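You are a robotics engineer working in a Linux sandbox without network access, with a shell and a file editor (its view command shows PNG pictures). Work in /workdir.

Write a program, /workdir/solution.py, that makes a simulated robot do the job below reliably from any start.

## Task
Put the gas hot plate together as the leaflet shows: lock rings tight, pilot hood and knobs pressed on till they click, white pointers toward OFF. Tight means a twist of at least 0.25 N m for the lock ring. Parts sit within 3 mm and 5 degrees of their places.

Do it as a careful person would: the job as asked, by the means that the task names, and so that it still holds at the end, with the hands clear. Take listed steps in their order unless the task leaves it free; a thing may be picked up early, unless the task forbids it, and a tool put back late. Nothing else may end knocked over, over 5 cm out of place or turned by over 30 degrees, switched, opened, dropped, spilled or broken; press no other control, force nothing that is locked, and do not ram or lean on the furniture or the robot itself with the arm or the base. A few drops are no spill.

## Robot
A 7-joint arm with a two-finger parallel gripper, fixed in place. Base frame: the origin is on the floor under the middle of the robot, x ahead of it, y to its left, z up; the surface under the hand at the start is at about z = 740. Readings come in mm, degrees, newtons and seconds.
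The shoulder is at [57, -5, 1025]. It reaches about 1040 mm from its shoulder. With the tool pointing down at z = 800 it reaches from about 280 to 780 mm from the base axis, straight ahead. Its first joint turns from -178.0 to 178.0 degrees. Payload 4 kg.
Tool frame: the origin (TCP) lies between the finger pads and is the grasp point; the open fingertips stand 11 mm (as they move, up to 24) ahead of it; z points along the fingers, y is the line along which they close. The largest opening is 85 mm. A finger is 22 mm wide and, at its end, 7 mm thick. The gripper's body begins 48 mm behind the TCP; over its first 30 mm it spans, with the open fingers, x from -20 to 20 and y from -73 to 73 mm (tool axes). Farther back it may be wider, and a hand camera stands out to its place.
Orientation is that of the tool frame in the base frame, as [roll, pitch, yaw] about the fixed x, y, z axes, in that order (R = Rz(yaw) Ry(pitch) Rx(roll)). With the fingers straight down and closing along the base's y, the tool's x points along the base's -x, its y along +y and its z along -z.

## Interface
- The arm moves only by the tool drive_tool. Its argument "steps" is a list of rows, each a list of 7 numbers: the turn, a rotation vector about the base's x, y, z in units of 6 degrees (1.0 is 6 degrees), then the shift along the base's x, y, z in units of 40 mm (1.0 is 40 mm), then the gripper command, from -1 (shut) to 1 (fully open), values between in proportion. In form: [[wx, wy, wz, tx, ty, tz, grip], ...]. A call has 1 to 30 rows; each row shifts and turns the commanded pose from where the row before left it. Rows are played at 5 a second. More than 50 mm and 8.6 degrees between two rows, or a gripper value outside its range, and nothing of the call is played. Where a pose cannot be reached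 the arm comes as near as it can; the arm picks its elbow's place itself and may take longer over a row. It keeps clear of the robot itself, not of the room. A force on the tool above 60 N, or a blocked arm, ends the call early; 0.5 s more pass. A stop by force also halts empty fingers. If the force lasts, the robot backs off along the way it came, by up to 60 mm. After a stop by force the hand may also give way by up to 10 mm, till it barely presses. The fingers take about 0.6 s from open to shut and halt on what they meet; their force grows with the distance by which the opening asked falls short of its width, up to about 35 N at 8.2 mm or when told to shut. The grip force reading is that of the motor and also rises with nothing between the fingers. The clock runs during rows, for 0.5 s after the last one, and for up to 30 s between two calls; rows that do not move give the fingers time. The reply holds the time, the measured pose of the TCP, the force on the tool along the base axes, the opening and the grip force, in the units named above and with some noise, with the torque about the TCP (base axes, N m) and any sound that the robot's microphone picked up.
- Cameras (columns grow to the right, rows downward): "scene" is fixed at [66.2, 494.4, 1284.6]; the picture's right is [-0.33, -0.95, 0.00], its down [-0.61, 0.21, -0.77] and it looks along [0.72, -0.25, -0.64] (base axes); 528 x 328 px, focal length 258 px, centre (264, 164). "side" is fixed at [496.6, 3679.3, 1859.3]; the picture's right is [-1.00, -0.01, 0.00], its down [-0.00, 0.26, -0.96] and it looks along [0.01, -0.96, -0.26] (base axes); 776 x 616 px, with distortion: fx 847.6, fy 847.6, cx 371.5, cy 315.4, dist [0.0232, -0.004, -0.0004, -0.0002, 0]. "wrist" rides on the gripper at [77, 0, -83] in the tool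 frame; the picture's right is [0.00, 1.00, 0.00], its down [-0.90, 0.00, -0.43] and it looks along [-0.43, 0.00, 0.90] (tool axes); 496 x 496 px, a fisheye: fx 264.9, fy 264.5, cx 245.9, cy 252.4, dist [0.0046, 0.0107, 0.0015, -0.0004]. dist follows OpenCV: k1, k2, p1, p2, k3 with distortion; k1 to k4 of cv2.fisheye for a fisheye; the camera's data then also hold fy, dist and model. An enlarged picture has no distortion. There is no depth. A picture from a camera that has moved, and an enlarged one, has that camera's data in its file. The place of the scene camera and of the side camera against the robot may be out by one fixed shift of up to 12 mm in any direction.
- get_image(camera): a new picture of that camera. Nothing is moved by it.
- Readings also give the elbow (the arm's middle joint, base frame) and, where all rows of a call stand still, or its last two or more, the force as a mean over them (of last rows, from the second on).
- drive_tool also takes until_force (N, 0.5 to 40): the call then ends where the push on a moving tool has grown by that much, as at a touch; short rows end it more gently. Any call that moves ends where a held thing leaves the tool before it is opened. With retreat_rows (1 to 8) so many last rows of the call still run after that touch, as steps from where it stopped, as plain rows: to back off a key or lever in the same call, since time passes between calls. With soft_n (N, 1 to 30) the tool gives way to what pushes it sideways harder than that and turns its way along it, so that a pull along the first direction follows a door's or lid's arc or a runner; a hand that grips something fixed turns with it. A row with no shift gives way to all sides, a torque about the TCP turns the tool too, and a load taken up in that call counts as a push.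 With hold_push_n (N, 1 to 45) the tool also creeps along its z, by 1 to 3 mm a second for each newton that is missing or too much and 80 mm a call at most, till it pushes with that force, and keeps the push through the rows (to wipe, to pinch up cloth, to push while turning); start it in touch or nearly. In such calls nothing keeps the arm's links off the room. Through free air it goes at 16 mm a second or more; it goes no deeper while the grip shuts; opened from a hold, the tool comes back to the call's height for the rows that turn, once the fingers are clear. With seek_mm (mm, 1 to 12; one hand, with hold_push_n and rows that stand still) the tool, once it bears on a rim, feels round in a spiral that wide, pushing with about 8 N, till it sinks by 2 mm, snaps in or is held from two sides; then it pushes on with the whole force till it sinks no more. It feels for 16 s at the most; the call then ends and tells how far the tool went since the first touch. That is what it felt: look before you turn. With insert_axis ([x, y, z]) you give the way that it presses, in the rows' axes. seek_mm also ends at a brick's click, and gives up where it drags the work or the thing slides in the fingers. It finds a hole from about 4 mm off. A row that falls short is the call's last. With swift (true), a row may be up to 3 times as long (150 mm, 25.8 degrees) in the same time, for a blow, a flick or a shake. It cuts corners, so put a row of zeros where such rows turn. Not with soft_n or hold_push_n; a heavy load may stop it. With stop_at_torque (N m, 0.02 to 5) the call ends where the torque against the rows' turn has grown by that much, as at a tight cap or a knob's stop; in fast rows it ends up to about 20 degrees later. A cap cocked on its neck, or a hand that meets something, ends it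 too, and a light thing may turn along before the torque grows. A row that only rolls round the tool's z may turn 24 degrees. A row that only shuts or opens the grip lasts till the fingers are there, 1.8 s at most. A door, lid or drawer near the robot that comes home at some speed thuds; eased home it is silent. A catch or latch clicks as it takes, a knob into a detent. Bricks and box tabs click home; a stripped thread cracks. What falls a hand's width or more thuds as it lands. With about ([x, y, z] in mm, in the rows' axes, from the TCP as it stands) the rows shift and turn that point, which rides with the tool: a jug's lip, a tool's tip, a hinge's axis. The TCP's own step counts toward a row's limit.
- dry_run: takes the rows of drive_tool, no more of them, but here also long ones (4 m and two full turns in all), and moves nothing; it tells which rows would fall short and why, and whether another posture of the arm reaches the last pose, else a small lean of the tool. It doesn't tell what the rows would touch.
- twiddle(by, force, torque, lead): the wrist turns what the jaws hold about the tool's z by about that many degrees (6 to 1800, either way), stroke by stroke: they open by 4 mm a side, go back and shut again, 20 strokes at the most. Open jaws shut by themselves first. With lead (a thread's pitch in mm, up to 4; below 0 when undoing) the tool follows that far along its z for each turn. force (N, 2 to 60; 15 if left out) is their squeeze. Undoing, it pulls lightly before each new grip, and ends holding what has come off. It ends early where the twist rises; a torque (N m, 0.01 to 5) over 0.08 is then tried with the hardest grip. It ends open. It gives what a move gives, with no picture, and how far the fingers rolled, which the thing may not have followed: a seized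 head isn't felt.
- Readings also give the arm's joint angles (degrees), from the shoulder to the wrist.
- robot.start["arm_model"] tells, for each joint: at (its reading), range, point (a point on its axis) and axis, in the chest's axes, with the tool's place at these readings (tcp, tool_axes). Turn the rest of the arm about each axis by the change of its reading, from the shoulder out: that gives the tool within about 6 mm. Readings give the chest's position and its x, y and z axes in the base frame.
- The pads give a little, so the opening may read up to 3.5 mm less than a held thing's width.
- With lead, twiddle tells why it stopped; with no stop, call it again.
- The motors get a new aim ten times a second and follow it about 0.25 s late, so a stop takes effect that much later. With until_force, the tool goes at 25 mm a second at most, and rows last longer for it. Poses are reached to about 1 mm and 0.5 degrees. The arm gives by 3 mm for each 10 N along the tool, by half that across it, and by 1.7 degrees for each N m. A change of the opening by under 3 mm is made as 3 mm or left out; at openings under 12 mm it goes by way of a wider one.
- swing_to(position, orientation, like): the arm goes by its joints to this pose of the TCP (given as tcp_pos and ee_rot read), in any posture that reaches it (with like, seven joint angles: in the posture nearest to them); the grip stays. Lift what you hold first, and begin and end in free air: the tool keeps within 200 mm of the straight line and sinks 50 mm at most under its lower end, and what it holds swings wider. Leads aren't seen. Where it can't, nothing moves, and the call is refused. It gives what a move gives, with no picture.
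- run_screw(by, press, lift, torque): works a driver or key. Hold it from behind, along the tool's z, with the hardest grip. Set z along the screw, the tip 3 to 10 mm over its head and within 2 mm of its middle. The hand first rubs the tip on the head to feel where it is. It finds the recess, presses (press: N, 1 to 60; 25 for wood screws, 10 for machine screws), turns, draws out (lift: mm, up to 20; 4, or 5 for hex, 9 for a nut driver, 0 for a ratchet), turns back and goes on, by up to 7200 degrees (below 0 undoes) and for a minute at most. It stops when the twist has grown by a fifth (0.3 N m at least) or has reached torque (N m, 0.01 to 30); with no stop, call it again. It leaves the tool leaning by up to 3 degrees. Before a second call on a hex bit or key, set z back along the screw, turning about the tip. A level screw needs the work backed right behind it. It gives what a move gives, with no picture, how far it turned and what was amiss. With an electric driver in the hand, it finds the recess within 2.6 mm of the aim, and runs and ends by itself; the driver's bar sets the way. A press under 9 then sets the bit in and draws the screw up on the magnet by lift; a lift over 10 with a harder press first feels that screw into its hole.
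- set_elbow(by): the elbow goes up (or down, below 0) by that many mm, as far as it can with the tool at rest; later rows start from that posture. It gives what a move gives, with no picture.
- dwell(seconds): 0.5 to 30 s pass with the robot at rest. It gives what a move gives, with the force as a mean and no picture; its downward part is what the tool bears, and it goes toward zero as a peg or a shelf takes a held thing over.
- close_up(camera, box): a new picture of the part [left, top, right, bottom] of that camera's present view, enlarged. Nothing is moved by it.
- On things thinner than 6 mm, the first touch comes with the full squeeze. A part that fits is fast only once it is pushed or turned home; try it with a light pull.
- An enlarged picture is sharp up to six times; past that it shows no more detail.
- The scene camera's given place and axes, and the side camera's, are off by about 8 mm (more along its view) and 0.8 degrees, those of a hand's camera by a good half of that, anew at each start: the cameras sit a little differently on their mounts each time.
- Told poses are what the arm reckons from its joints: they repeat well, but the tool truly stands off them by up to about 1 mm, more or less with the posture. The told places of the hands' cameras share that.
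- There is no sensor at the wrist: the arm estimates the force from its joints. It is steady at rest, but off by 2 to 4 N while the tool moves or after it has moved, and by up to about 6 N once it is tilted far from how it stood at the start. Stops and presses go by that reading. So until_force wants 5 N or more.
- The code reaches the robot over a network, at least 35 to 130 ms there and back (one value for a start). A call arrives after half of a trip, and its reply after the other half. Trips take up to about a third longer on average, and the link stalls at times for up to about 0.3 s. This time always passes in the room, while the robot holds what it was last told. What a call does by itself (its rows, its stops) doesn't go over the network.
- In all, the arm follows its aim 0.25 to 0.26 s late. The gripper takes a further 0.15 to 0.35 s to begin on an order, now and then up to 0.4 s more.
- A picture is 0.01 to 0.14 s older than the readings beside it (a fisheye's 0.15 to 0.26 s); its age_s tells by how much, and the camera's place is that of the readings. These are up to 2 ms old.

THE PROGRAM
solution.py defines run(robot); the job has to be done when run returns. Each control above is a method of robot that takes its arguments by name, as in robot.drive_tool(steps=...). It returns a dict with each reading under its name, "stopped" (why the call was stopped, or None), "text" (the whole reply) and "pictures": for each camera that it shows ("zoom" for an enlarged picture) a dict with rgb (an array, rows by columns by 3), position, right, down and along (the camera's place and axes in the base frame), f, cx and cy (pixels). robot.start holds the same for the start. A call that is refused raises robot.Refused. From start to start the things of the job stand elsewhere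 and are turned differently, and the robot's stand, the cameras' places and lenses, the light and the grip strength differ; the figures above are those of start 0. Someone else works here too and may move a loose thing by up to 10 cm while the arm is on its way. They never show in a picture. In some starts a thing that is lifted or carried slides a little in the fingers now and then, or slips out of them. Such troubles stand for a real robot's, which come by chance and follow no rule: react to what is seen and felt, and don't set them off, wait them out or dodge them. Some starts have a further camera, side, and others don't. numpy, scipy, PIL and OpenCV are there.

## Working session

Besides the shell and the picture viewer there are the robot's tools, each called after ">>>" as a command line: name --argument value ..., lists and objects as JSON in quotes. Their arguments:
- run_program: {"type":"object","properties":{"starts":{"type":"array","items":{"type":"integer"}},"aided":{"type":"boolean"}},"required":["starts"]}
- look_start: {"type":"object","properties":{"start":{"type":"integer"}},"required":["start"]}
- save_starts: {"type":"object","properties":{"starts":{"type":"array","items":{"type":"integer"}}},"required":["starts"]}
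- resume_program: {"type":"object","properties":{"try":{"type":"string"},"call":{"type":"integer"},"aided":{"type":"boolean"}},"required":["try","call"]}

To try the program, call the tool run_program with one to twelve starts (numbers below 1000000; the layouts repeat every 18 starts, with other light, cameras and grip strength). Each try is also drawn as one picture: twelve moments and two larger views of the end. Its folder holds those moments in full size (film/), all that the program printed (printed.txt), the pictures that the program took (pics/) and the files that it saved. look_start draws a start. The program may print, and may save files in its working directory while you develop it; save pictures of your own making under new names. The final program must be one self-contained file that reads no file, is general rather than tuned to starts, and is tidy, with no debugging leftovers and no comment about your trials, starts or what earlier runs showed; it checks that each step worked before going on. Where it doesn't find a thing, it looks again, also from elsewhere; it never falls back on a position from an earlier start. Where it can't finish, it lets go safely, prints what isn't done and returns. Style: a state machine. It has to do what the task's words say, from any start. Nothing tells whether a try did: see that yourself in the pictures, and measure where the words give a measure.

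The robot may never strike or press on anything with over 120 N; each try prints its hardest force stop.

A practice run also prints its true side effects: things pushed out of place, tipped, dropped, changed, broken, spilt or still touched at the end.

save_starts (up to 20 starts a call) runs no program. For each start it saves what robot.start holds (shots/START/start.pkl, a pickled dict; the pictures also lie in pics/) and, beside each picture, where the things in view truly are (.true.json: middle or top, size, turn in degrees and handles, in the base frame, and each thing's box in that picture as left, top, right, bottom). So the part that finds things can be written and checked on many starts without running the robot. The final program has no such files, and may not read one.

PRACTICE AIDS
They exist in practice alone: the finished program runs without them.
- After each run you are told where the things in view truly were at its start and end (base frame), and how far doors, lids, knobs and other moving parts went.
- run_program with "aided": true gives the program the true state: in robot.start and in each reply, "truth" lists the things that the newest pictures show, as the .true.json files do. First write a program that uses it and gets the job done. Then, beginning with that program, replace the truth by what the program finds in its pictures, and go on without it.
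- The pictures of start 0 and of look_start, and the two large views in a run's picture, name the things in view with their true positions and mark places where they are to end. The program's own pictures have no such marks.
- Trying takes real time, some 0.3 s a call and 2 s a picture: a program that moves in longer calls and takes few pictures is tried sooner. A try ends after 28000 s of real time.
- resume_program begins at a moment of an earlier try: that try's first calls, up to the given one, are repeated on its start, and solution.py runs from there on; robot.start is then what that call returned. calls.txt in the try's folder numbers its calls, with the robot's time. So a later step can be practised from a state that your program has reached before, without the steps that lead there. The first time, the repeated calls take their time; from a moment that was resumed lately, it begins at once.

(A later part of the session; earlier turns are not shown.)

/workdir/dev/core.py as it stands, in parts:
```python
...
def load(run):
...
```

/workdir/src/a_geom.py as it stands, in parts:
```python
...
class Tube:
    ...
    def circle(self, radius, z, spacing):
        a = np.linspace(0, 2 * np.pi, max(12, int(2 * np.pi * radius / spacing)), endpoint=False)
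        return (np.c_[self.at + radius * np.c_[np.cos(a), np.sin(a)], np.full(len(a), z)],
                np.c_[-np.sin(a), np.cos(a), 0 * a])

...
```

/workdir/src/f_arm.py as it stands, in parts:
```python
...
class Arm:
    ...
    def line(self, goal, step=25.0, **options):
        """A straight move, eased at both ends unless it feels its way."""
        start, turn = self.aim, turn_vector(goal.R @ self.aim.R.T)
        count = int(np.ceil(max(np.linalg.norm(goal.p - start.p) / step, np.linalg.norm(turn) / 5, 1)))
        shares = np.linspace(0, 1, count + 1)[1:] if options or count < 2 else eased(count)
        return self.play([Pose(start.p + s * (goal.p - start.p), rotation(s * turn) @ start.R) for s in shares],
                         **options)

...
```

```bash
cd /workdir && cat dev/e5.py dev/e6.py && cat dev/e7.py && cat src/g_plan.py dev/tfind.py dev/sheet.py
```

```text
def setup(arm):
    t=truth(arm.robot.start,'gas hot plate')[0]; az=arm.reach.azimuth(np.array(t['centre']))
    arm.swing(Pose(arm.reach.point(az,560,1000),tool_axes(az,15))); arm.rest(); v=arm.look(); plate=find_plate(v,808); views=[v]
    log('plate',P_(plate))
    for psi,lean,d in ((120,0,215),(60,15,240),(0,0,200),(-60,15,240),(-120,0,215)):
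        arm.arc(aim_camera(arm,plate.p,d,tool_axes(az,lean)@rot_z(-psi),(0,-.1))); arm.rest(); views.append(arm.look())
    spot=plate.p-rot_z(az)[:,0]*45
    arm.asked=20; arm.arc(Pose(spot+[0,0,70],tool_axes(az))); arm.move(Pose(spot+[0,0,35],tool_axes(az))); arm.line(Pose(spot+[0,0,10],tool_axes(az)),2,until_force=6); log(arm.line_)
    h=arm.tool.p[2]-tip_reach(arm.opening); arm.move(Pose(spot+[0,0,80],tool_axes(az)))
    arm.mount,plate=calibrate(views,plate,arm.mount,h); plate=face_plate(views,plate); log('cal',h,P_(plate),arm.mount.p-NOMINAL_MOUNT.p,turn_vector(arm.mount.R@NOMINAL_MOUNT.R.T))
    for v in views: p=track_plate(v,plate); log('   ',p.p-plate.p,p.yaw-plate.yaw)
    return plate,az
def travel(arm,goal,z=905):
    if arm.aim.p[2]<z: arm.move(arm.reach.drawn_in(Pose([*arm.aim.p[:2],z],arm.aim.R)))
    arm.arc(arm.reach.drawn_in(Pose([*goal.p[:2],max(z,goal.p[2])],goal.R))); arm.move(goal)
def pick(arm,kind,pose,yaw,lean,table,off=(0,0,0),pre=14):
    def G(pose):
        g,al,ac=grasp_pose(kind,pose,yaw,lean,table); return g.shifted(al*off[0]+ac*off[1]+UP*off[2])
    arm.asked=85; g=G(pose); travel(arm,g.shifted(-g.R[:,2]*(60 if kind.radius<50 else 110))); arm.rest(); arm.tag='pre '+kind.name
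    v=arm.zoom(pose@kind.middle,kind.radius+15); f=fit_shape(v,kind,pose,[5,5,1,0,0,5 if kind.symmetry or kind is HOOD else 0],3); log(kind.name,'seen',P_(f.pose),f.support,f.count,f.pose.p-pose.p)
    if f.support>.4: pose=Pose([*f.pose.p[:2],pose.p[2]],f.pose.R)
    g=G(pose); arm.asked=kind.width+pre; arm.move(g.shifted(-g.R[:,2]*25)); arm.line(g,4,until_force=8); log(arm.line_); arm.grip(0); arm.rest(); log(arm.line_); hold=arm.tool.inverse()@pose
    F=np.array(arm.reply['ft_force']); arm.move(arm.aim.shifted(UP*40),10); arm.rest(); log(arm.line_)
    return inhand(arm,kind,hold)
def inhand(arm,kind,hold):
    pose=arm.tool@hold; arm.tag='held '+kind.name; v=arm.zoom(pose@kind.middle,kind.radius+12)
    f=fit_shape(v,kind,pose,[3,.7,2,1 if kind.radius<50 else 3,4,3 if kind.symmetry else .5],3,arm.tool.R,arm.tool@[0,0,18]); new=arm.tool.inverse()@f.pose
    log('   held',new@kind.middle-hold@kind.middle,turn_vector(new.R@hold.R.T),round(f.support,2),f.count,'tilt',f.pose.tilt)
    return new if f.support>.4 else hold
def place(arm,kind,hold,plate,seat,yawturn,entry,force=8):
    def goal(hold,plate):
        g=plate@Pose(seat,rot_z(yawturn(hold)))@hold.inverse(); return g
    travel(arm,goal(hold,plate).shifted(UP*(entry+8)),z=900+(entry if kind is GRATE else 0)*5); arm.rest(); hold=inhand(arm,kind,hold)
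    arm.tag='hover'; p=track_plate(arm.look(),plate)
    if p is not None: log('   plate',p.p-plate.p,p.yaw-plate.yaw); plate=Pose([*p.p[:2],plate.p[2]],p.R)
    g=goal(hold,plate); arm.move(g.shifted(UP*(entry+3))); log('   err',arm.tool.p-arm.aim.p)
    arm.line(g.shifted(-UP*4),2,until_force=force); log(arm.line_); log('   left',plate.local((arm.tool@hold).p)-seat)
    return hold,g
def release(arm,kind,extra=12):
    arm.grip(kind.width+extra); arm.move(arm.reach.drawn_in(arm.aim.shifted(-arm.aim.R[:,2]*50))); arm.rest(); arm.tag='after'; arm.look()
def run(robot):
    arm=Arm(robot); plate,az=setup(arm); table=plate.p[2]-68
    T=lambda k,i=0:(lambda t:Pose([*t['centre'][:2],table],rot_z(t['yaw'])))(truth(robot.start,k.name)[i])
    def facing(psi,seat): return lambda hold: arm.reach.azimuth(plate@seat)+psi-plate.yaw-bearing(hold.inverse().R[:,1])-90
    # hood
    t=T(HOOD); hood=Pose(t.p+UP*9+t.R[:,0]*11,t.R@rot_y(-90))
    hold=pick(arm,HOOD,hood,t.yaw+180,-35,table)
    seat=np.array([0,0,4.]); hold,g=place(arm,HOOD,hold,plate,seat,facing(0,seat),14)
    arm.line(g.shifted(-UP*8),1,until_force=32); log(arm.line_); log('   left',plate.local((arm.tool@hold).p)-seat); hold=inhand(arm,HOOD,hold); log('   left',plate.local((arm.tool@hold).p)-seat); release(arm,HOOD)
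    for i,side in ((0,-1),(1,1)):
        t=T(BOWL,i); a=arm.reach.azimuth(t.p); hold=pick(arm,BOWL,t,a+90*side,0,table,(0,59.5*side,0),18)
        seat=np.array([92.*side,0,0]); hold,g=place(arm,BOWL,hold,plate,seat,facing(90*side,seat),24); release(arm,BOWL)
    for i,side in ((0,-1),(1,1)):
        t=T(RING,i); hold=pick(arm,RING,t,arm.reach.azimuth(t.p),0,table)
        seat=np.array([92.*side,0,3]); hold,g=place(arm,RING,hold,plate,seat,facing(0,seat),21)
        for k in range(4):
            arm.call('twiddle',by=720,force=15,torque=.35,lead=2); log(arm.line_); arm.aim=arm.tool; arm.asked=arm.opening
            arm.tag='twid'; v=arm.zoom(plate@seat+UP*10,40); f=fit_shape(v,RING,Pose([*(plate@seat)[:2],(arm.tool@hold).p[2]]),[1,1,4,2,2,0],3); log('   ring',plate.local(f.pose.p),f.pose.tilt,f.support)
            if 'twist' in arm.reply['text']: break
        release(arm,RING)
    for kind,side,z,entry in ((LARGE_HEAD,-1,12,12),(SMALL_HEAD,1,12,12),(LARGE_CAP,-1,29,7),(SMALL_CAP,1,29,7)):
        t=T(kind); hold=pick(arm,kind,t,arm.reach.azimuth(t.p),0,table)
        seat=np.array([92.*side,0,z]); hold,g=place(arm,kind,hold,plate,seat,facing(0,seat),entry); release(arm,kind)
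    for i,side in ((0,-1),(1,1)):
        t=T(GRATE,i); a=arm.reach.azimuth(t.p); yaw=a+wrap(t.yaw-a,90); hold=pick(arm,GRATE,t,yaw,0,table,(-34,0,0),20)
        seat=np.array([92.*side,0,-6]); hold,g=place(arm,GRATE,hold,plate,seat,lambda h:90*round(facing(0,seat)(h)/90),6); release(arm,GRATE)
    for i,side in ((0,-1),(1,1)):
        t=T(KNOB,i); a=arm.reach.azimuth(t.p); hold=pick(arm,KNOB,t,t.yaw+90,0,table)
        seat=np.array([92.*side,-112,2]); hold,g=place(arm,KNOB,hold,plate,seat,lambda h:0,12)
        arm.line(g.shifted(-UP*8),1,until_force=32); log(arm.line_); log('   left',plate.local((arm.tool@hold).p)-seat); hold=inhand(arm,KNOB,hold); log('   left',plate.local((arm.tool@hold).p)-seat); release(arm,KNOB)
def run(robot):
    arm=Arm(robot); t=truth(arm.robot.start,'gas hot plate')[0]; az=arm.reach.azimuth(np.array(t['centre']))
    arm.swing(Pose(arm.reach.point(az,500,1020),tool_axes(az,15))); arm.rest(); arm.tag='first'; v=arm.look(); plate=find_plate(v,810); views=[v]
    log('plate',P_(plate)); arm.tag='cal'
    for psi,lean,d in ((120,0,215),(60,15,240),(0,0,200),(-60,15,240),(-120,0,215)):
        arm.arc(aim_camera(arm,plate.p,d,tool_axes(az,lean)@rot_z(-psi),(0,-.1))); arm.rest(); views.append(arm.look())
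    spot=plate.p-rot_z(az)[:,0]*45
    arm.asked=20; arm.arc(Pose(spot+[0,0,70],tool_axes(az))); arm.move(Pose(spot+[0,0,35],tool_axes(az))); arm.line(Pose(spot+[0,0,10],tool_axes(az)),2,until_force=6); log(arm.line_)
    h=arm.tool.p[2]-tip_reach(arm.opening); arm.move(Pose(spot+[0,0,80],tool_axes(az))); arm.asked=85
    arm.mount,plate=calibrate(views,plate,arm.mount,h); plate=face_plate(views,plate); log('cal',h,P_(plate),arm.mount.p-NOMINAL_MOUNT.p,turn_vector(arm.mount.R@NOMINAL_MOUNT.R.T))
    pickle.dump((plate.p,plate.R),open('plate.pkl','wb'))
    for tag,r,z,lean,A in (('near',430,1020,10,(-50,-25,0,25,50)),('far',680,1060,35,(45,22,0,-22,-45))):
        for a in A:
            arm.tag=tag; arm.arc(Pose(arm.reach.point(az+a,r,z),tool_axes(az+a,lean))); arm.rest(); arm.look()
def setup(arm):
    t=truth(arm.robot.start,'gas hot plate')[0]; az=arm.reach.azimuth(np.array(t['centre']))
    arm.swing(Pose(arm.reach.point(az,560,1000),tool_axes(az,15))); arm.rest(); v=arm.look(); plate=find_plate(v,808); views=[v]
    log('plate',P_(plate))
    for psi,lean,d in ((120,0,215),(60,15,240),(0,0,200),(-60,15,240),(-120,0,215)):
        arm.arc(aim_camera(arm,plate.p,d,tool_axes(az,lean)@rot_z(-psi),(0,-.1))); arm.rest(); views.append(arm.look())
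    spot=plate.p-rot_z(az)[:,0]*45
    arm.asked=20; arm.arc(Pose(spot+[0,0,70],tool_axes(az))); arm.move(Pose(spot+[0,0,35],tool_axes(az))); arm.line(Pose(spot+[0,0,10],tool_axes(az)),2,until_force=6); log(arm.line_)
    h=arm.tool.p[2]-tip_reach(arm.opening); arm.move(Pose(spot+[0,0,80],tool_axes(az)))
    arm.mount,plate=calibrate(views,plate,arm.mount,h); plate=face_plate(views,plate); log('cal',h,P_(plate),arm.mount.p-NOMINAL_MOUNT.p,turn_vector(arm.mount.R@NOMINAL_MOUNT.R.T))
    for v in views: p=track_plate(v,plate); log('   ',p.p-plate.p,p.yaw-plate.yaw)
    return plate,az
def travel(arm,goal,z=905):
    if arm.aim.p[2]<z: arm.move(arm.reach.drawn_in(Pose([*arm.aim.p[:2],z],arm.aim.R)))
    arm.arc(arm.reach.drawn_in(Pose([*goal.p[:2],max(z,goal.p[2])],goal.R))); arm.move(goal)
def pick(arm,kind,pose,yaw,lean,table,off=(0,0,0),pre=14):
    def G(pose):
        g,al,ac=grasp_pose(kind,pose,yaw,lean,table); return g.shifted(al*off[0]+ac*off[1]+UP*off[2])
    arm.asked=85; g=G(pose); travel(arm,g.shifted(-g.R[:,2]*(60 if kind.radius<50 else 110))); arm.rest(); arm.tag='pre '+kind.name
    v=arm.zoom(pose@kind.middle,kind.radius+15); f=fit_shape(v,kind,pose,[5,5,1,0,0,5 if kind.symmetry or kind is HOOD else 0],3); log(kind.name,'seen',P_(f.pose),f.support,f.count,f.pose.p-pose.p)
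    if f.support>.4: pose=Pose([*f.pose.p[:2],pose.p[2]],f.pose.R)
    g=G(pose); arm.asked=kind.width+pre; arm.move(g.shifted(-g.R[:,2]*25)); arm.line(g,4,until_force=8); log(arm.line_); arm.grip(0); arm.rest(); log(arm.line_); hold=arm.tool.inverse()@pose
    F=np.array(arm.reply['ft_force']); arm.move(arm.aim.shifted(UP*40),10); arm.rest(); log(arm.line_)
    return inhand(arm,kind,hold)
def inhand(arm,kind,hold):
    pose=arm.tool@hold; arm.tag='held '+kind.name; v=arm.zoom(pose@kind.middle,kind.radius+12)
    f=fit_shape(v,kind,pose,[3,.7,2,1 if kind.radius<50 else 3,4,3 if kind.symmetry else .5],3,arm.tool.R,arm.tool@[0,0,18]); new=arm.tool.inverse()@f.pose
    log('   held',new@kind.middle-hold@kind.middle,turn_vector(new.R@hold.R.T),round(f.support,2),f.count,'tilt',f.pose.tilt)
    return new if f.support>.4 else hold
def place(arm,kind,hold,plate,seat,yawturn,entry,force=8):
    def goal(hold,plate):
        g=plate@Pose(seat,rot_z(yawturn(hold)))@hold.inverse(); return g
    travel(arm,goal(hold,plate).shifted(UP*(entry+8)),z=900+(entry if kind is GRATE else 0)*5); arm.rest(); hold=inhand(arm,kind,hold)
    arm.tag='hover'; p=track_plate(arm.look(),plate)
    if p is not None: log('   plate',p.p-plate.p,p.yaw-plate.yaw); plate=Pose([*p.p[:2],plate.p[2]],p.R)
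    g=goal(hold,plate)
    if seat[0]<=0:
        for o in ((1,0),(-1,0),(0,1),(0,-1),(2,0),(-2,0),(0,2),(3,0)):
            d=plate.R@[*o,0]; arm.move(g.shifted(UP*(entry+4)+d)); e=plate.R.T@(arm.tool.p-g.p); st=arm.line(g.shifted(UP*(entry-6.5)+d),1.5,until_force=8)
            log('   TRY',o,e[:2],'->',plate.R.T@(arm.tool.p-g.p)-UP*entry,'stop' if st else '',arm.reply['ft_force']); arm.move(arm.aim.shifted(UP*(g.p[2]+entry+4-arm.aim.p[2])))
        arm.rest(); hold=inhand(arm,kind,hold); g=goal(hold,plate)
    arm.move(g.shifted(UP*(entry+3))); log('   err',arm.tool.p-arm.aim.p)
    arm.line(g.shifted(-UP*5),2,until_force=force); log(arm.line_); log('   left',plate.local((arm.tool@hold).p)-seat)
    return hold,g
def release(arm,kind,extra=12):
    arm.grip(kind.width+extra); arm.move(arm.reach.drawn_in(arm.aim.shifted(-arm.aim.R[:,2]*50))); arm.rest(); arm.tag='after'; arm.look()
def run(robot):
    arm=Arm(robot); plate,az=setup(arm); table=plate.p[2]-70
    T=lambda k,i=0:(lambda t:Pose([*t['centre'][:2],table],rot_z(t['yaw'])))(truth(robot.start,k.name)[i])
    def facing(psi,seat): return lambda hold: arm.reach.azimuth(plate@seat)+psi-plate.yaw-bearing(hold.inverse().R[:,1])-90
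    # hood
    t=T(HOOD); hood=Pose(t.p+UP*9+t.R[:,0]*11,t.R@rot_y(-90))
    hold=pick(arm,HOOD,hood,t.yaw+180,-35,table)
    seat=np.array([0,0,4.]); hold,g=place(arm,HOOD,hold,plate,seat,facing(0,seat),14)
    arm.line(g.shifted(-UP*4),1,until_force=15); log(arm.line_); release(arm,HOOD)
    arm.asked=0; top=Pose(plate@[0,0,26+23.8],tool_axes(az)); travel(arm,top.shifted(UP*12),z=930)
    arm.line(top.shifted(-UP*0),1,until_force=8); log(arm.line_)
    for k in range(12):
        arm.line(arm.aim.shifted(-UP*1),1); arm.rest(); log('press',k,arm.tool.p[2],arm.aim.p[2],arm.reply['ft_force'],'snap' in arm.heard)
        if 'snap' in arm.heard or 'click' in arm.heard: break
    arm.move(top.shifted(UP*40))
    for i,side in ((0,-1),(1,1)):
        t=T(BOWL,i); a=arm.reach.azimuth(t.p); hold=pick(arm,BOWL,t,a+90*side,0,table,(0,59.5*side,0),18)
        seat=np.array([92.*side,0,0]); hold,g=place(arm,BOWL,hold,plate,seat,facing(90*side,seat),24); release(arm,BOWL)
    for i,side in ((0,-1),(1,1)):
        t=T(RING,i); hold=pick(arm,RING,t,arm.reach.azimuth(t.p),0,table)
        seat=np.array([92.*side,0,3]); hold,g=place(arm,RING,hold,plate,seat,facing(0,seat),21)
        for k in range(4):
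            arm.call('twiddle',by=720,force=15,torque=.35,lead=2); log(arm.line_); arm.aim=arm.tool; arm.asked=arm.opening
            arm.tag='twid'; v=arm.zoom(plate@seat+UP*10,40); f=fit_shape(v,RING,Pose([*(plate@seat)[:2],(arm.tool@hold).p[2]]),[1,1,4,2,2,0],3); log('   ring',plate.local(f.pose.p),f.pose.tilt,f.support)
            if 'twist' in arm.reply['text']: break
        if side==1:
            for tq in (.5,.7,1.,1.4):
                arm.call('twiddle',by=90,force=15,torque=tq,lead=1.5); log(arm.line_); arm.aim=arm.tool; arm.asked=arm.opening
        release(arm,RING)
    for kind,side,z,entry in ((LARGE_HEAD,-1,12,14),(SMALL_HEAD,1,12,14),(LARGE_CAP,-1,29,7),(SMALL_CAP,1,29,7)):
        t=T(kind); hold=pick(arm,kind,t,arm.reach.azimuth(t.p),0,table)
        seat=np.array([92.*side,0,z-2]); hold,g=place(arm,kind,hold,plate,seat,facing(0,seat),entry); release(arm,kind)
    for i,side in ((0,-1),(1,1)):
        t=T(GRATE,i); a=arm.reach.azimuth(t.p); yaw=a+wrap(t.yaw-a,90); hold=pick(arm,GRATE,t,yaw,0,table,(-34,0,0),20)
        seat=np.array([92.*side,0,-8]); hold,g=place(arm,GRATE,hold,plate,seat,lambda h:90*round(facing(0,seat)(h)/90),8); release(arm,GRATE)
    KNOB.width=11.5; KNOB.tips=14.6
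    for i,side in ((0,-1),):
        t=T(KNOB,i); a=arm.reach.azimuth(t.p); hold=pick(arm,KNOB,t,t.yaw+90,0,table)
        seat=np.array([92.*side,-112,4]); hold,g=place(arm,KNOB,hold,plate,seat,lambda h:0,10)
        arm.line(g.shifted(-UP*8),1,until_force=32); log(arm.line_); log('   left',plate.local((arm.tool@hold).p)-seat); hold=inhand(arm,KNOB,hold); log('   left',plate.local((arm.tool@hold).p)-seat); release(arm,KNOB)
# ---------------------------------------------------------------- grasps

def grasp_pose(kind, pose, yaw, lean, table):
    """The tool's pose that takes a part at rest, with the camera toward `yaw` and the given lean."""
    axes = tool_axes(yaw, lean)
    along, across = rot_z(yaw)[:, 0], rot_z(yaw)[:, 1]
    low_side = -np.sign(lean)
    spot, floor = pose @ kind.middle, pose.p[2] + kind.tips
    if kind is HOOD and pose.tilt > 45:
        spot, floor = spot - along * lean / 8, table + 1.5
    offset = 8.8 * min(1.0, abs(lean) / 30)
    floor += (11 - offset) * abs(np.sin(np.radians(lean)))
    tip = np.array([low_side * offset, 0, tip_reach(kind.width)])
    return Pose([spot[0], spot[1], floor] - axes @ tip, axes), along, across


import sys; sys.path.insert(0,'/workdir/dev')
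from core import *
import time
stat={}
for d in sorted(glob.glob(sys.argv[1])):
    L=load(d); plate=Pose(*pickle.load(open(d+'/plate.pkl','rb'))); T={}
    for l in L:
        for t in l['truth']:
            if t['name'] in KN: T[(t['name'],tuple(t['centre']))]=t
    V=[view_of(l) for l in L]
    for v in V[:6]: v.camera=v.tool@Pose(*L[6]['mount'])
    pal=Palette(V[:6],plate); t0=time.time(); A=[]
    for v in V[6:]: A+=find_parts(v.behind([Thing(PLATE,plate)]),pal,plate.p[2]-70)
    D=distinct(A); out=[]
    for t in T.values():
        m=[x for x in D if flat_distance(x.middle,t['centre'])<15 and x.kind.name==t['name']]
        if not m: out.append(f"MISS {t['name']} {t['centre']} {[(x.kind.name,round(x.score,2)) for x in A if flat_distance(x.middle,t['centre'])<15]}")
        else:
            wrong=max([x.score for x in A if overlap(x,m[0]) and x.kind is not m[0].kind]+[0])
            stat.setdefault(t['name'],[]).append((m[0].score,flat_distance(m[0].middle,t['centre']),m[0].score-wrong,len([x for x in A if x.kind is m[0].kind and overlap(x,m[0])]))); D.remove(m[0])
    print(d[-8:],pal.grey,pal.table,'%.1fs'%(time.time()-t0),out,'FALSE',[(x.kind.name,round(x.score,2),x.pose.p[:2].round()) for x in D])
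for k,v in stat.items(): v=np.array(v); print(k,'score min %.2f err max %.1f margin min %.2f seen min %d'%(v[:,0].min(),v[:,1].max(),v[:,2].min(),v[:,3].min()))
import sys,pickle,numpy as np,cv2
from PIL import Image
def sheet(ims,out,cols=3,size=496):
    T=[]
    for im in ims:
        t=np.zeros((size,size,3),np.uint8); k=size/max(im.shape[:2]); im=cv2.resize(im,None,fx=k,fy=k,interpolation=cv2.INTER_AREA if k<1 else cv2.INTER_CUBIC)
        if im.ndim==2: im=np.dstack([im]*3)
        t[:im.shape[0],:im.shape[1]]=im[:size,:size]; T.append(t)
    while len(T)%cols: T.append(np.zeros_like(T[0]))
    Image.fromarray(np.vstack([np.hstack(T[i:i+cols]) for i in range(0,len(T),cols)])).save(out)
if __name__=='__main__':
    L=pickle.load(open(sys.argv[1]+'/log.pkl','rb'))
    idx=eval(sys.argv[2]); cols=int(sys.argv[3]) if len(sys.argv)>3 else 3
    size=int(sys.argv[4]) if len(sys.argv)>4 else 496
    ims=[]
    for i in idx:
        im=L[i]['cam']['rgb'][::-1,::-1].copy() if L[i]['cam']['rgb'].shape[1]!=528 else L[i]['cam']['rgb'].copy()
        cv2.putText(im,f"{i} {L[i]['tag']}",(5,18),0,.55,(0,255,0),1); ims.append(im)
    sheet(ims,'/tmp/s.png',cols,size)
```

View /workdir/start0/pics/000_scene.png

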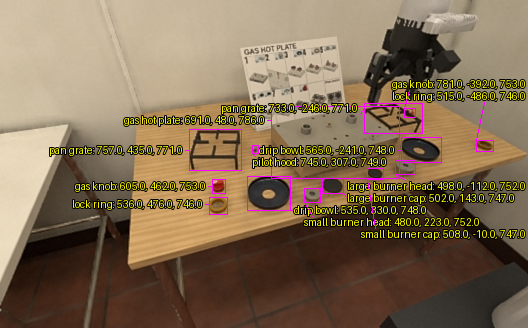

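```bash
cd /workdir && ls runs runs/008_start1 runs/011_start19 && ls shots shots/0 shots/0/pics && python3 - <<'E'
import json,glob
d=json.load(open(glob.glob('/workdir/shots/0/pics/*side*.true.json')[0]))
print(type(d))
for t in (d if isinstance(d,list) else d.get('things',d)): print(json.dumps(t)[:260])
E
nproc; free -g | head -2
```

```text
runs:
001_start0
003_start0
004_start0
005_start0
005_start1
005_start10
005_start4
006_start1
007_start1
008_start1
010_start10
010_start13
010_start15
010_start16
010_start2
010_start5
010_start8
010_start9
011_start19

runs/008_start1:
calls.txt
film
film.png
log.pkl
out.txt
pics
printed.txt
solution.py
trace.txt

runs/011_start19:
calls.txt
film
film.png
log.pkl
out.txt
pics
printed.txt
solution.py
trace.txt
shots:
0
1
10
11
12
13
14
15
16
17
2
3
4
5
6
7
8
9

shots/0:
pics
start.pkl

shots/0/pics:
000_scene.json
000_scene.png
000_scene.true.json
000_side.json
000_side.png
000_side.true.json
000_wrist.json
000_wrist.png
000_wrist.true.json
<class 'dict'>
{"name": "gas hot plate", "centre": [691.0, 48.0, 786.0], "size": [360.0, 244.0, 92.0], "yaw": -86.0, "tilt": 0, "foot_top_z": [740.0, 832.0], "box": [306, 312, 362, 349]}
{"name": "drip bowl", "centre": [535.0, 330.0, 748.0], "size": [122.0, 122.0, 17.0], "yaw": -87.0, "tilt": 0, "foot_top_z": [740.0, 757.0], "box": [352, 350, 382, 363]}
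{"name": "large burner head", "centre": [498.0, -112.0, 752.0], "size": [56.0, 56.0, 24.0], "yaw": -151.0, "tilt": 0, "foot_top_z": [740.0, 764.0], "box": [371, 322, 382, 329]}
{"name": "large burner cap", "centre": [502.0, 143.0, 747.0], "size": [58.0, 58.0, 15.0], "yaw": -104.0, "tilt": 0, "foot_top_z": [740.0, 755.0], "box": [369, 340, 382, 345]}
{"name": "pan grate", "centre": [757.0, 435.0, 771.0], "size": [148.0, 148.0, 62.0], "yaw": -18.0, "tilt": 0, "foot_top_z": [740.0, 802.0], "box": [288, 346, 336, 373]}
{"name": "drip bowl", "centre": [565.0, -241.0, 748.0], "size": [122.0, 122.0, 17.0], "yaw": -174.0, "tilt": 0, "foot_top_z": [740.0, 757.0], "box": [359, 314, 375, 324]}
{"name": "small burner head", "centre": [480.0, 223.0, 752.0], "size": [42.0, 42.0, 24.0], "yaw": -89.0, "tilt": 0, "foot_top_z": [740.0, 764.0], "box": [376, 344, 386, 350]}
{"name": "small burner cap", "centre": [508.0, -10.0, 747.0], "size": [44.0, 44.0, 15.0], "yaw": -126.0, "tilt": 0, "foot_top_z": [740.0, 755.0], "box": [369, 330, 379, 335]}
{"name": "pan grate", "centre": [733.0, -246.0, 771.0], "size": [148.0, 148.0, 62.0], "yaw": -89.0, "tilt": 0, "foot_top_z": [740.0, 802.0], "box": [312, 305, 343, 313]}
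{"name": "lock ring", "centre": [536.0, 476.0, 746.0], "size": [48.0, 48.0, 12.0], "yaw": 120.0, "tilt": 0, "foot_top_z": [740.0, 752.0], "box": [361, 365, 373, 371]}
{"name": "gas knob", "centre": [605.0, 462.0, 753.0], "size": [36.0, 36.0, 27.0], "yaw": -2.0, "tilt": 0, "foot_top_z": [740.0, 767.0], "box": [345, 361, 354, 370]}
{"name": "lock ring", "centre": [515.0, -486.0, 746.0], "size": [48.0, 48.0, 12.0], "yaw": -108.0, "tilt": 0, "foot_top_z": [740.0, 752.0], "box": [368, 305, 378, 309]}
{"name": "gas knob", "centre": [781.0, -392.0, 753.0], "size": [36.0, 36.0, 27.0], "yaw": 37.0, "tilt": 0, "foot_top_z": [740.0, 767.0]}
{"name": "pilot hood", "centre": [745.0, 307.0, 749.0], "size": [18.0, 18.0, 22.0], "yaw": 167.0, "tilt": 90, "foot_top_z": [740.0, 758.0]}
2
               total        used        free      shared  buff/cache   available
Mem:               3           0           3           0           0           3
```

```bash
cd /workdir && cat > dev/layouts.py <<'E'
import json,glob,pickle,numpy as np
def layout(s):
    T={}
    for f in glob.glob(f'/workdir/shots/{s}/pics/*.true.json'):
        d=json.load(open(f))
        for t in d.get('things',[]): T[(t['name'],tuple(t['centre']))]=t
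    return list(T.values())
if __name__=='__main__':
    import cv2
    ims=[]
    for s in range(18):
        L=layout(s); im=np.full((330,520,3),255,np.uint8)
        def px(x,y): return (int(260-y*.3),int(325-x*.3))
        for t in L:
            x,y,_=t['centre']; a=np.radians(t['yaw']); R=np.array([[np.cos(a),-np.sin(a)],[np.sin(a),np.cos(a)]])
            n=t['name']
            if n in('gas hot plate','pan grate'):
                c=np.array([[1,1],[1,-1],[-1,-1],[-1,1]])*np.array(t['size'][:2])/2@R.T+[x,y]; cv2.polylines(im,[np.array([px(*p) for p in c])],True,(0,0,0))
                if n=='gas hot plate': cv2.circle(im,px(*(R@[0,-93]+[x,y])),3,(0,0,255),-1)
            else:
                col={'pilot hood':(255,0,0),'gas knob':(0,0,255),'lock ring':(0,160,200)}.get(n,(90,90,90)); cv2.circle(im,px(x,y),int(t['size'][0]*.15),col,1)
                if n=='pilot hood': cv2.line(im,px(x,y),px(*(R@[50,0]+[x,y])),col,1)
                if n=='gas knob': cv2.line(im,px(x,y),px(*(R@[0,50]+[x,y])),col,1)
        cv2.circle(im,px(57,0),int(724*.3),(0,200,0)); cv2.putText(im,f'{s} n={len(L)}',(5,20),0,.6,(0,0,0)); ims.append(im)
    cv2.imwrite('/tmp/s.png',np.vstack([np.hstack(ims[i:i+3]) for i in range(0,18,3)]))
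E
python3 dev/layouts.py; python3 - <<'E'
import pickle
s=pickle.load(open('/workdir/shots/0/start.pkl','rb'))
print(s.keys()); print(s['arm_model'])
E
```

```text
dict_keys(['stopped', 'text', 'clock', 'tcp_pos', 'ee_rot', 'ft_force', 'ft_torque', 'width', 'gripper_force', 'joint angles', 'elbow', 'chest position', 'chest axes', 'pictures', 'arm_model'])
{'at': [-30.11, 24.93, -64.4, 89.83, 22.76, 79.64, 143.66], 'range': [[-175.0, 175.0], [-126.0, 126.0], [-175.0, 175.0], [2.0, 145.0], [-175.0, 175.0], [-117.0, 117.0], [-175.0, 175.0]], 'point': [[60.0, 0.0, -128.4], [57.3, -4.7, 0.0], [130.8, -54.6, 190.8], [204.4, -94.1, 384.0], [366.4, 32.4, 349.0], [450.3, 94.3, 330.0], [450.3, 94.4, 162.6]], 'axis': [[0.0, 0.0, 1.0], [0.5016, 0.8651, 0.0], [-0.3646, 0.2114, -0.9068], [-0.4907, 0.7841, 0.3801], [-0.7925, -0.5829, 0.1794], [-0.5926, 0.8055, -0.0005], [-0.0007, 0.0001, 1.0]], 'slides': [False, False, False, False, False, False, False], 'tcp': [450.4, 94.4, 20.5], 'tool_axes': [[-1.0, 0.0, -0.0007], [0.0, 1.0, -0.0001], [0.0007, -0.0001, -1.0]]}
```

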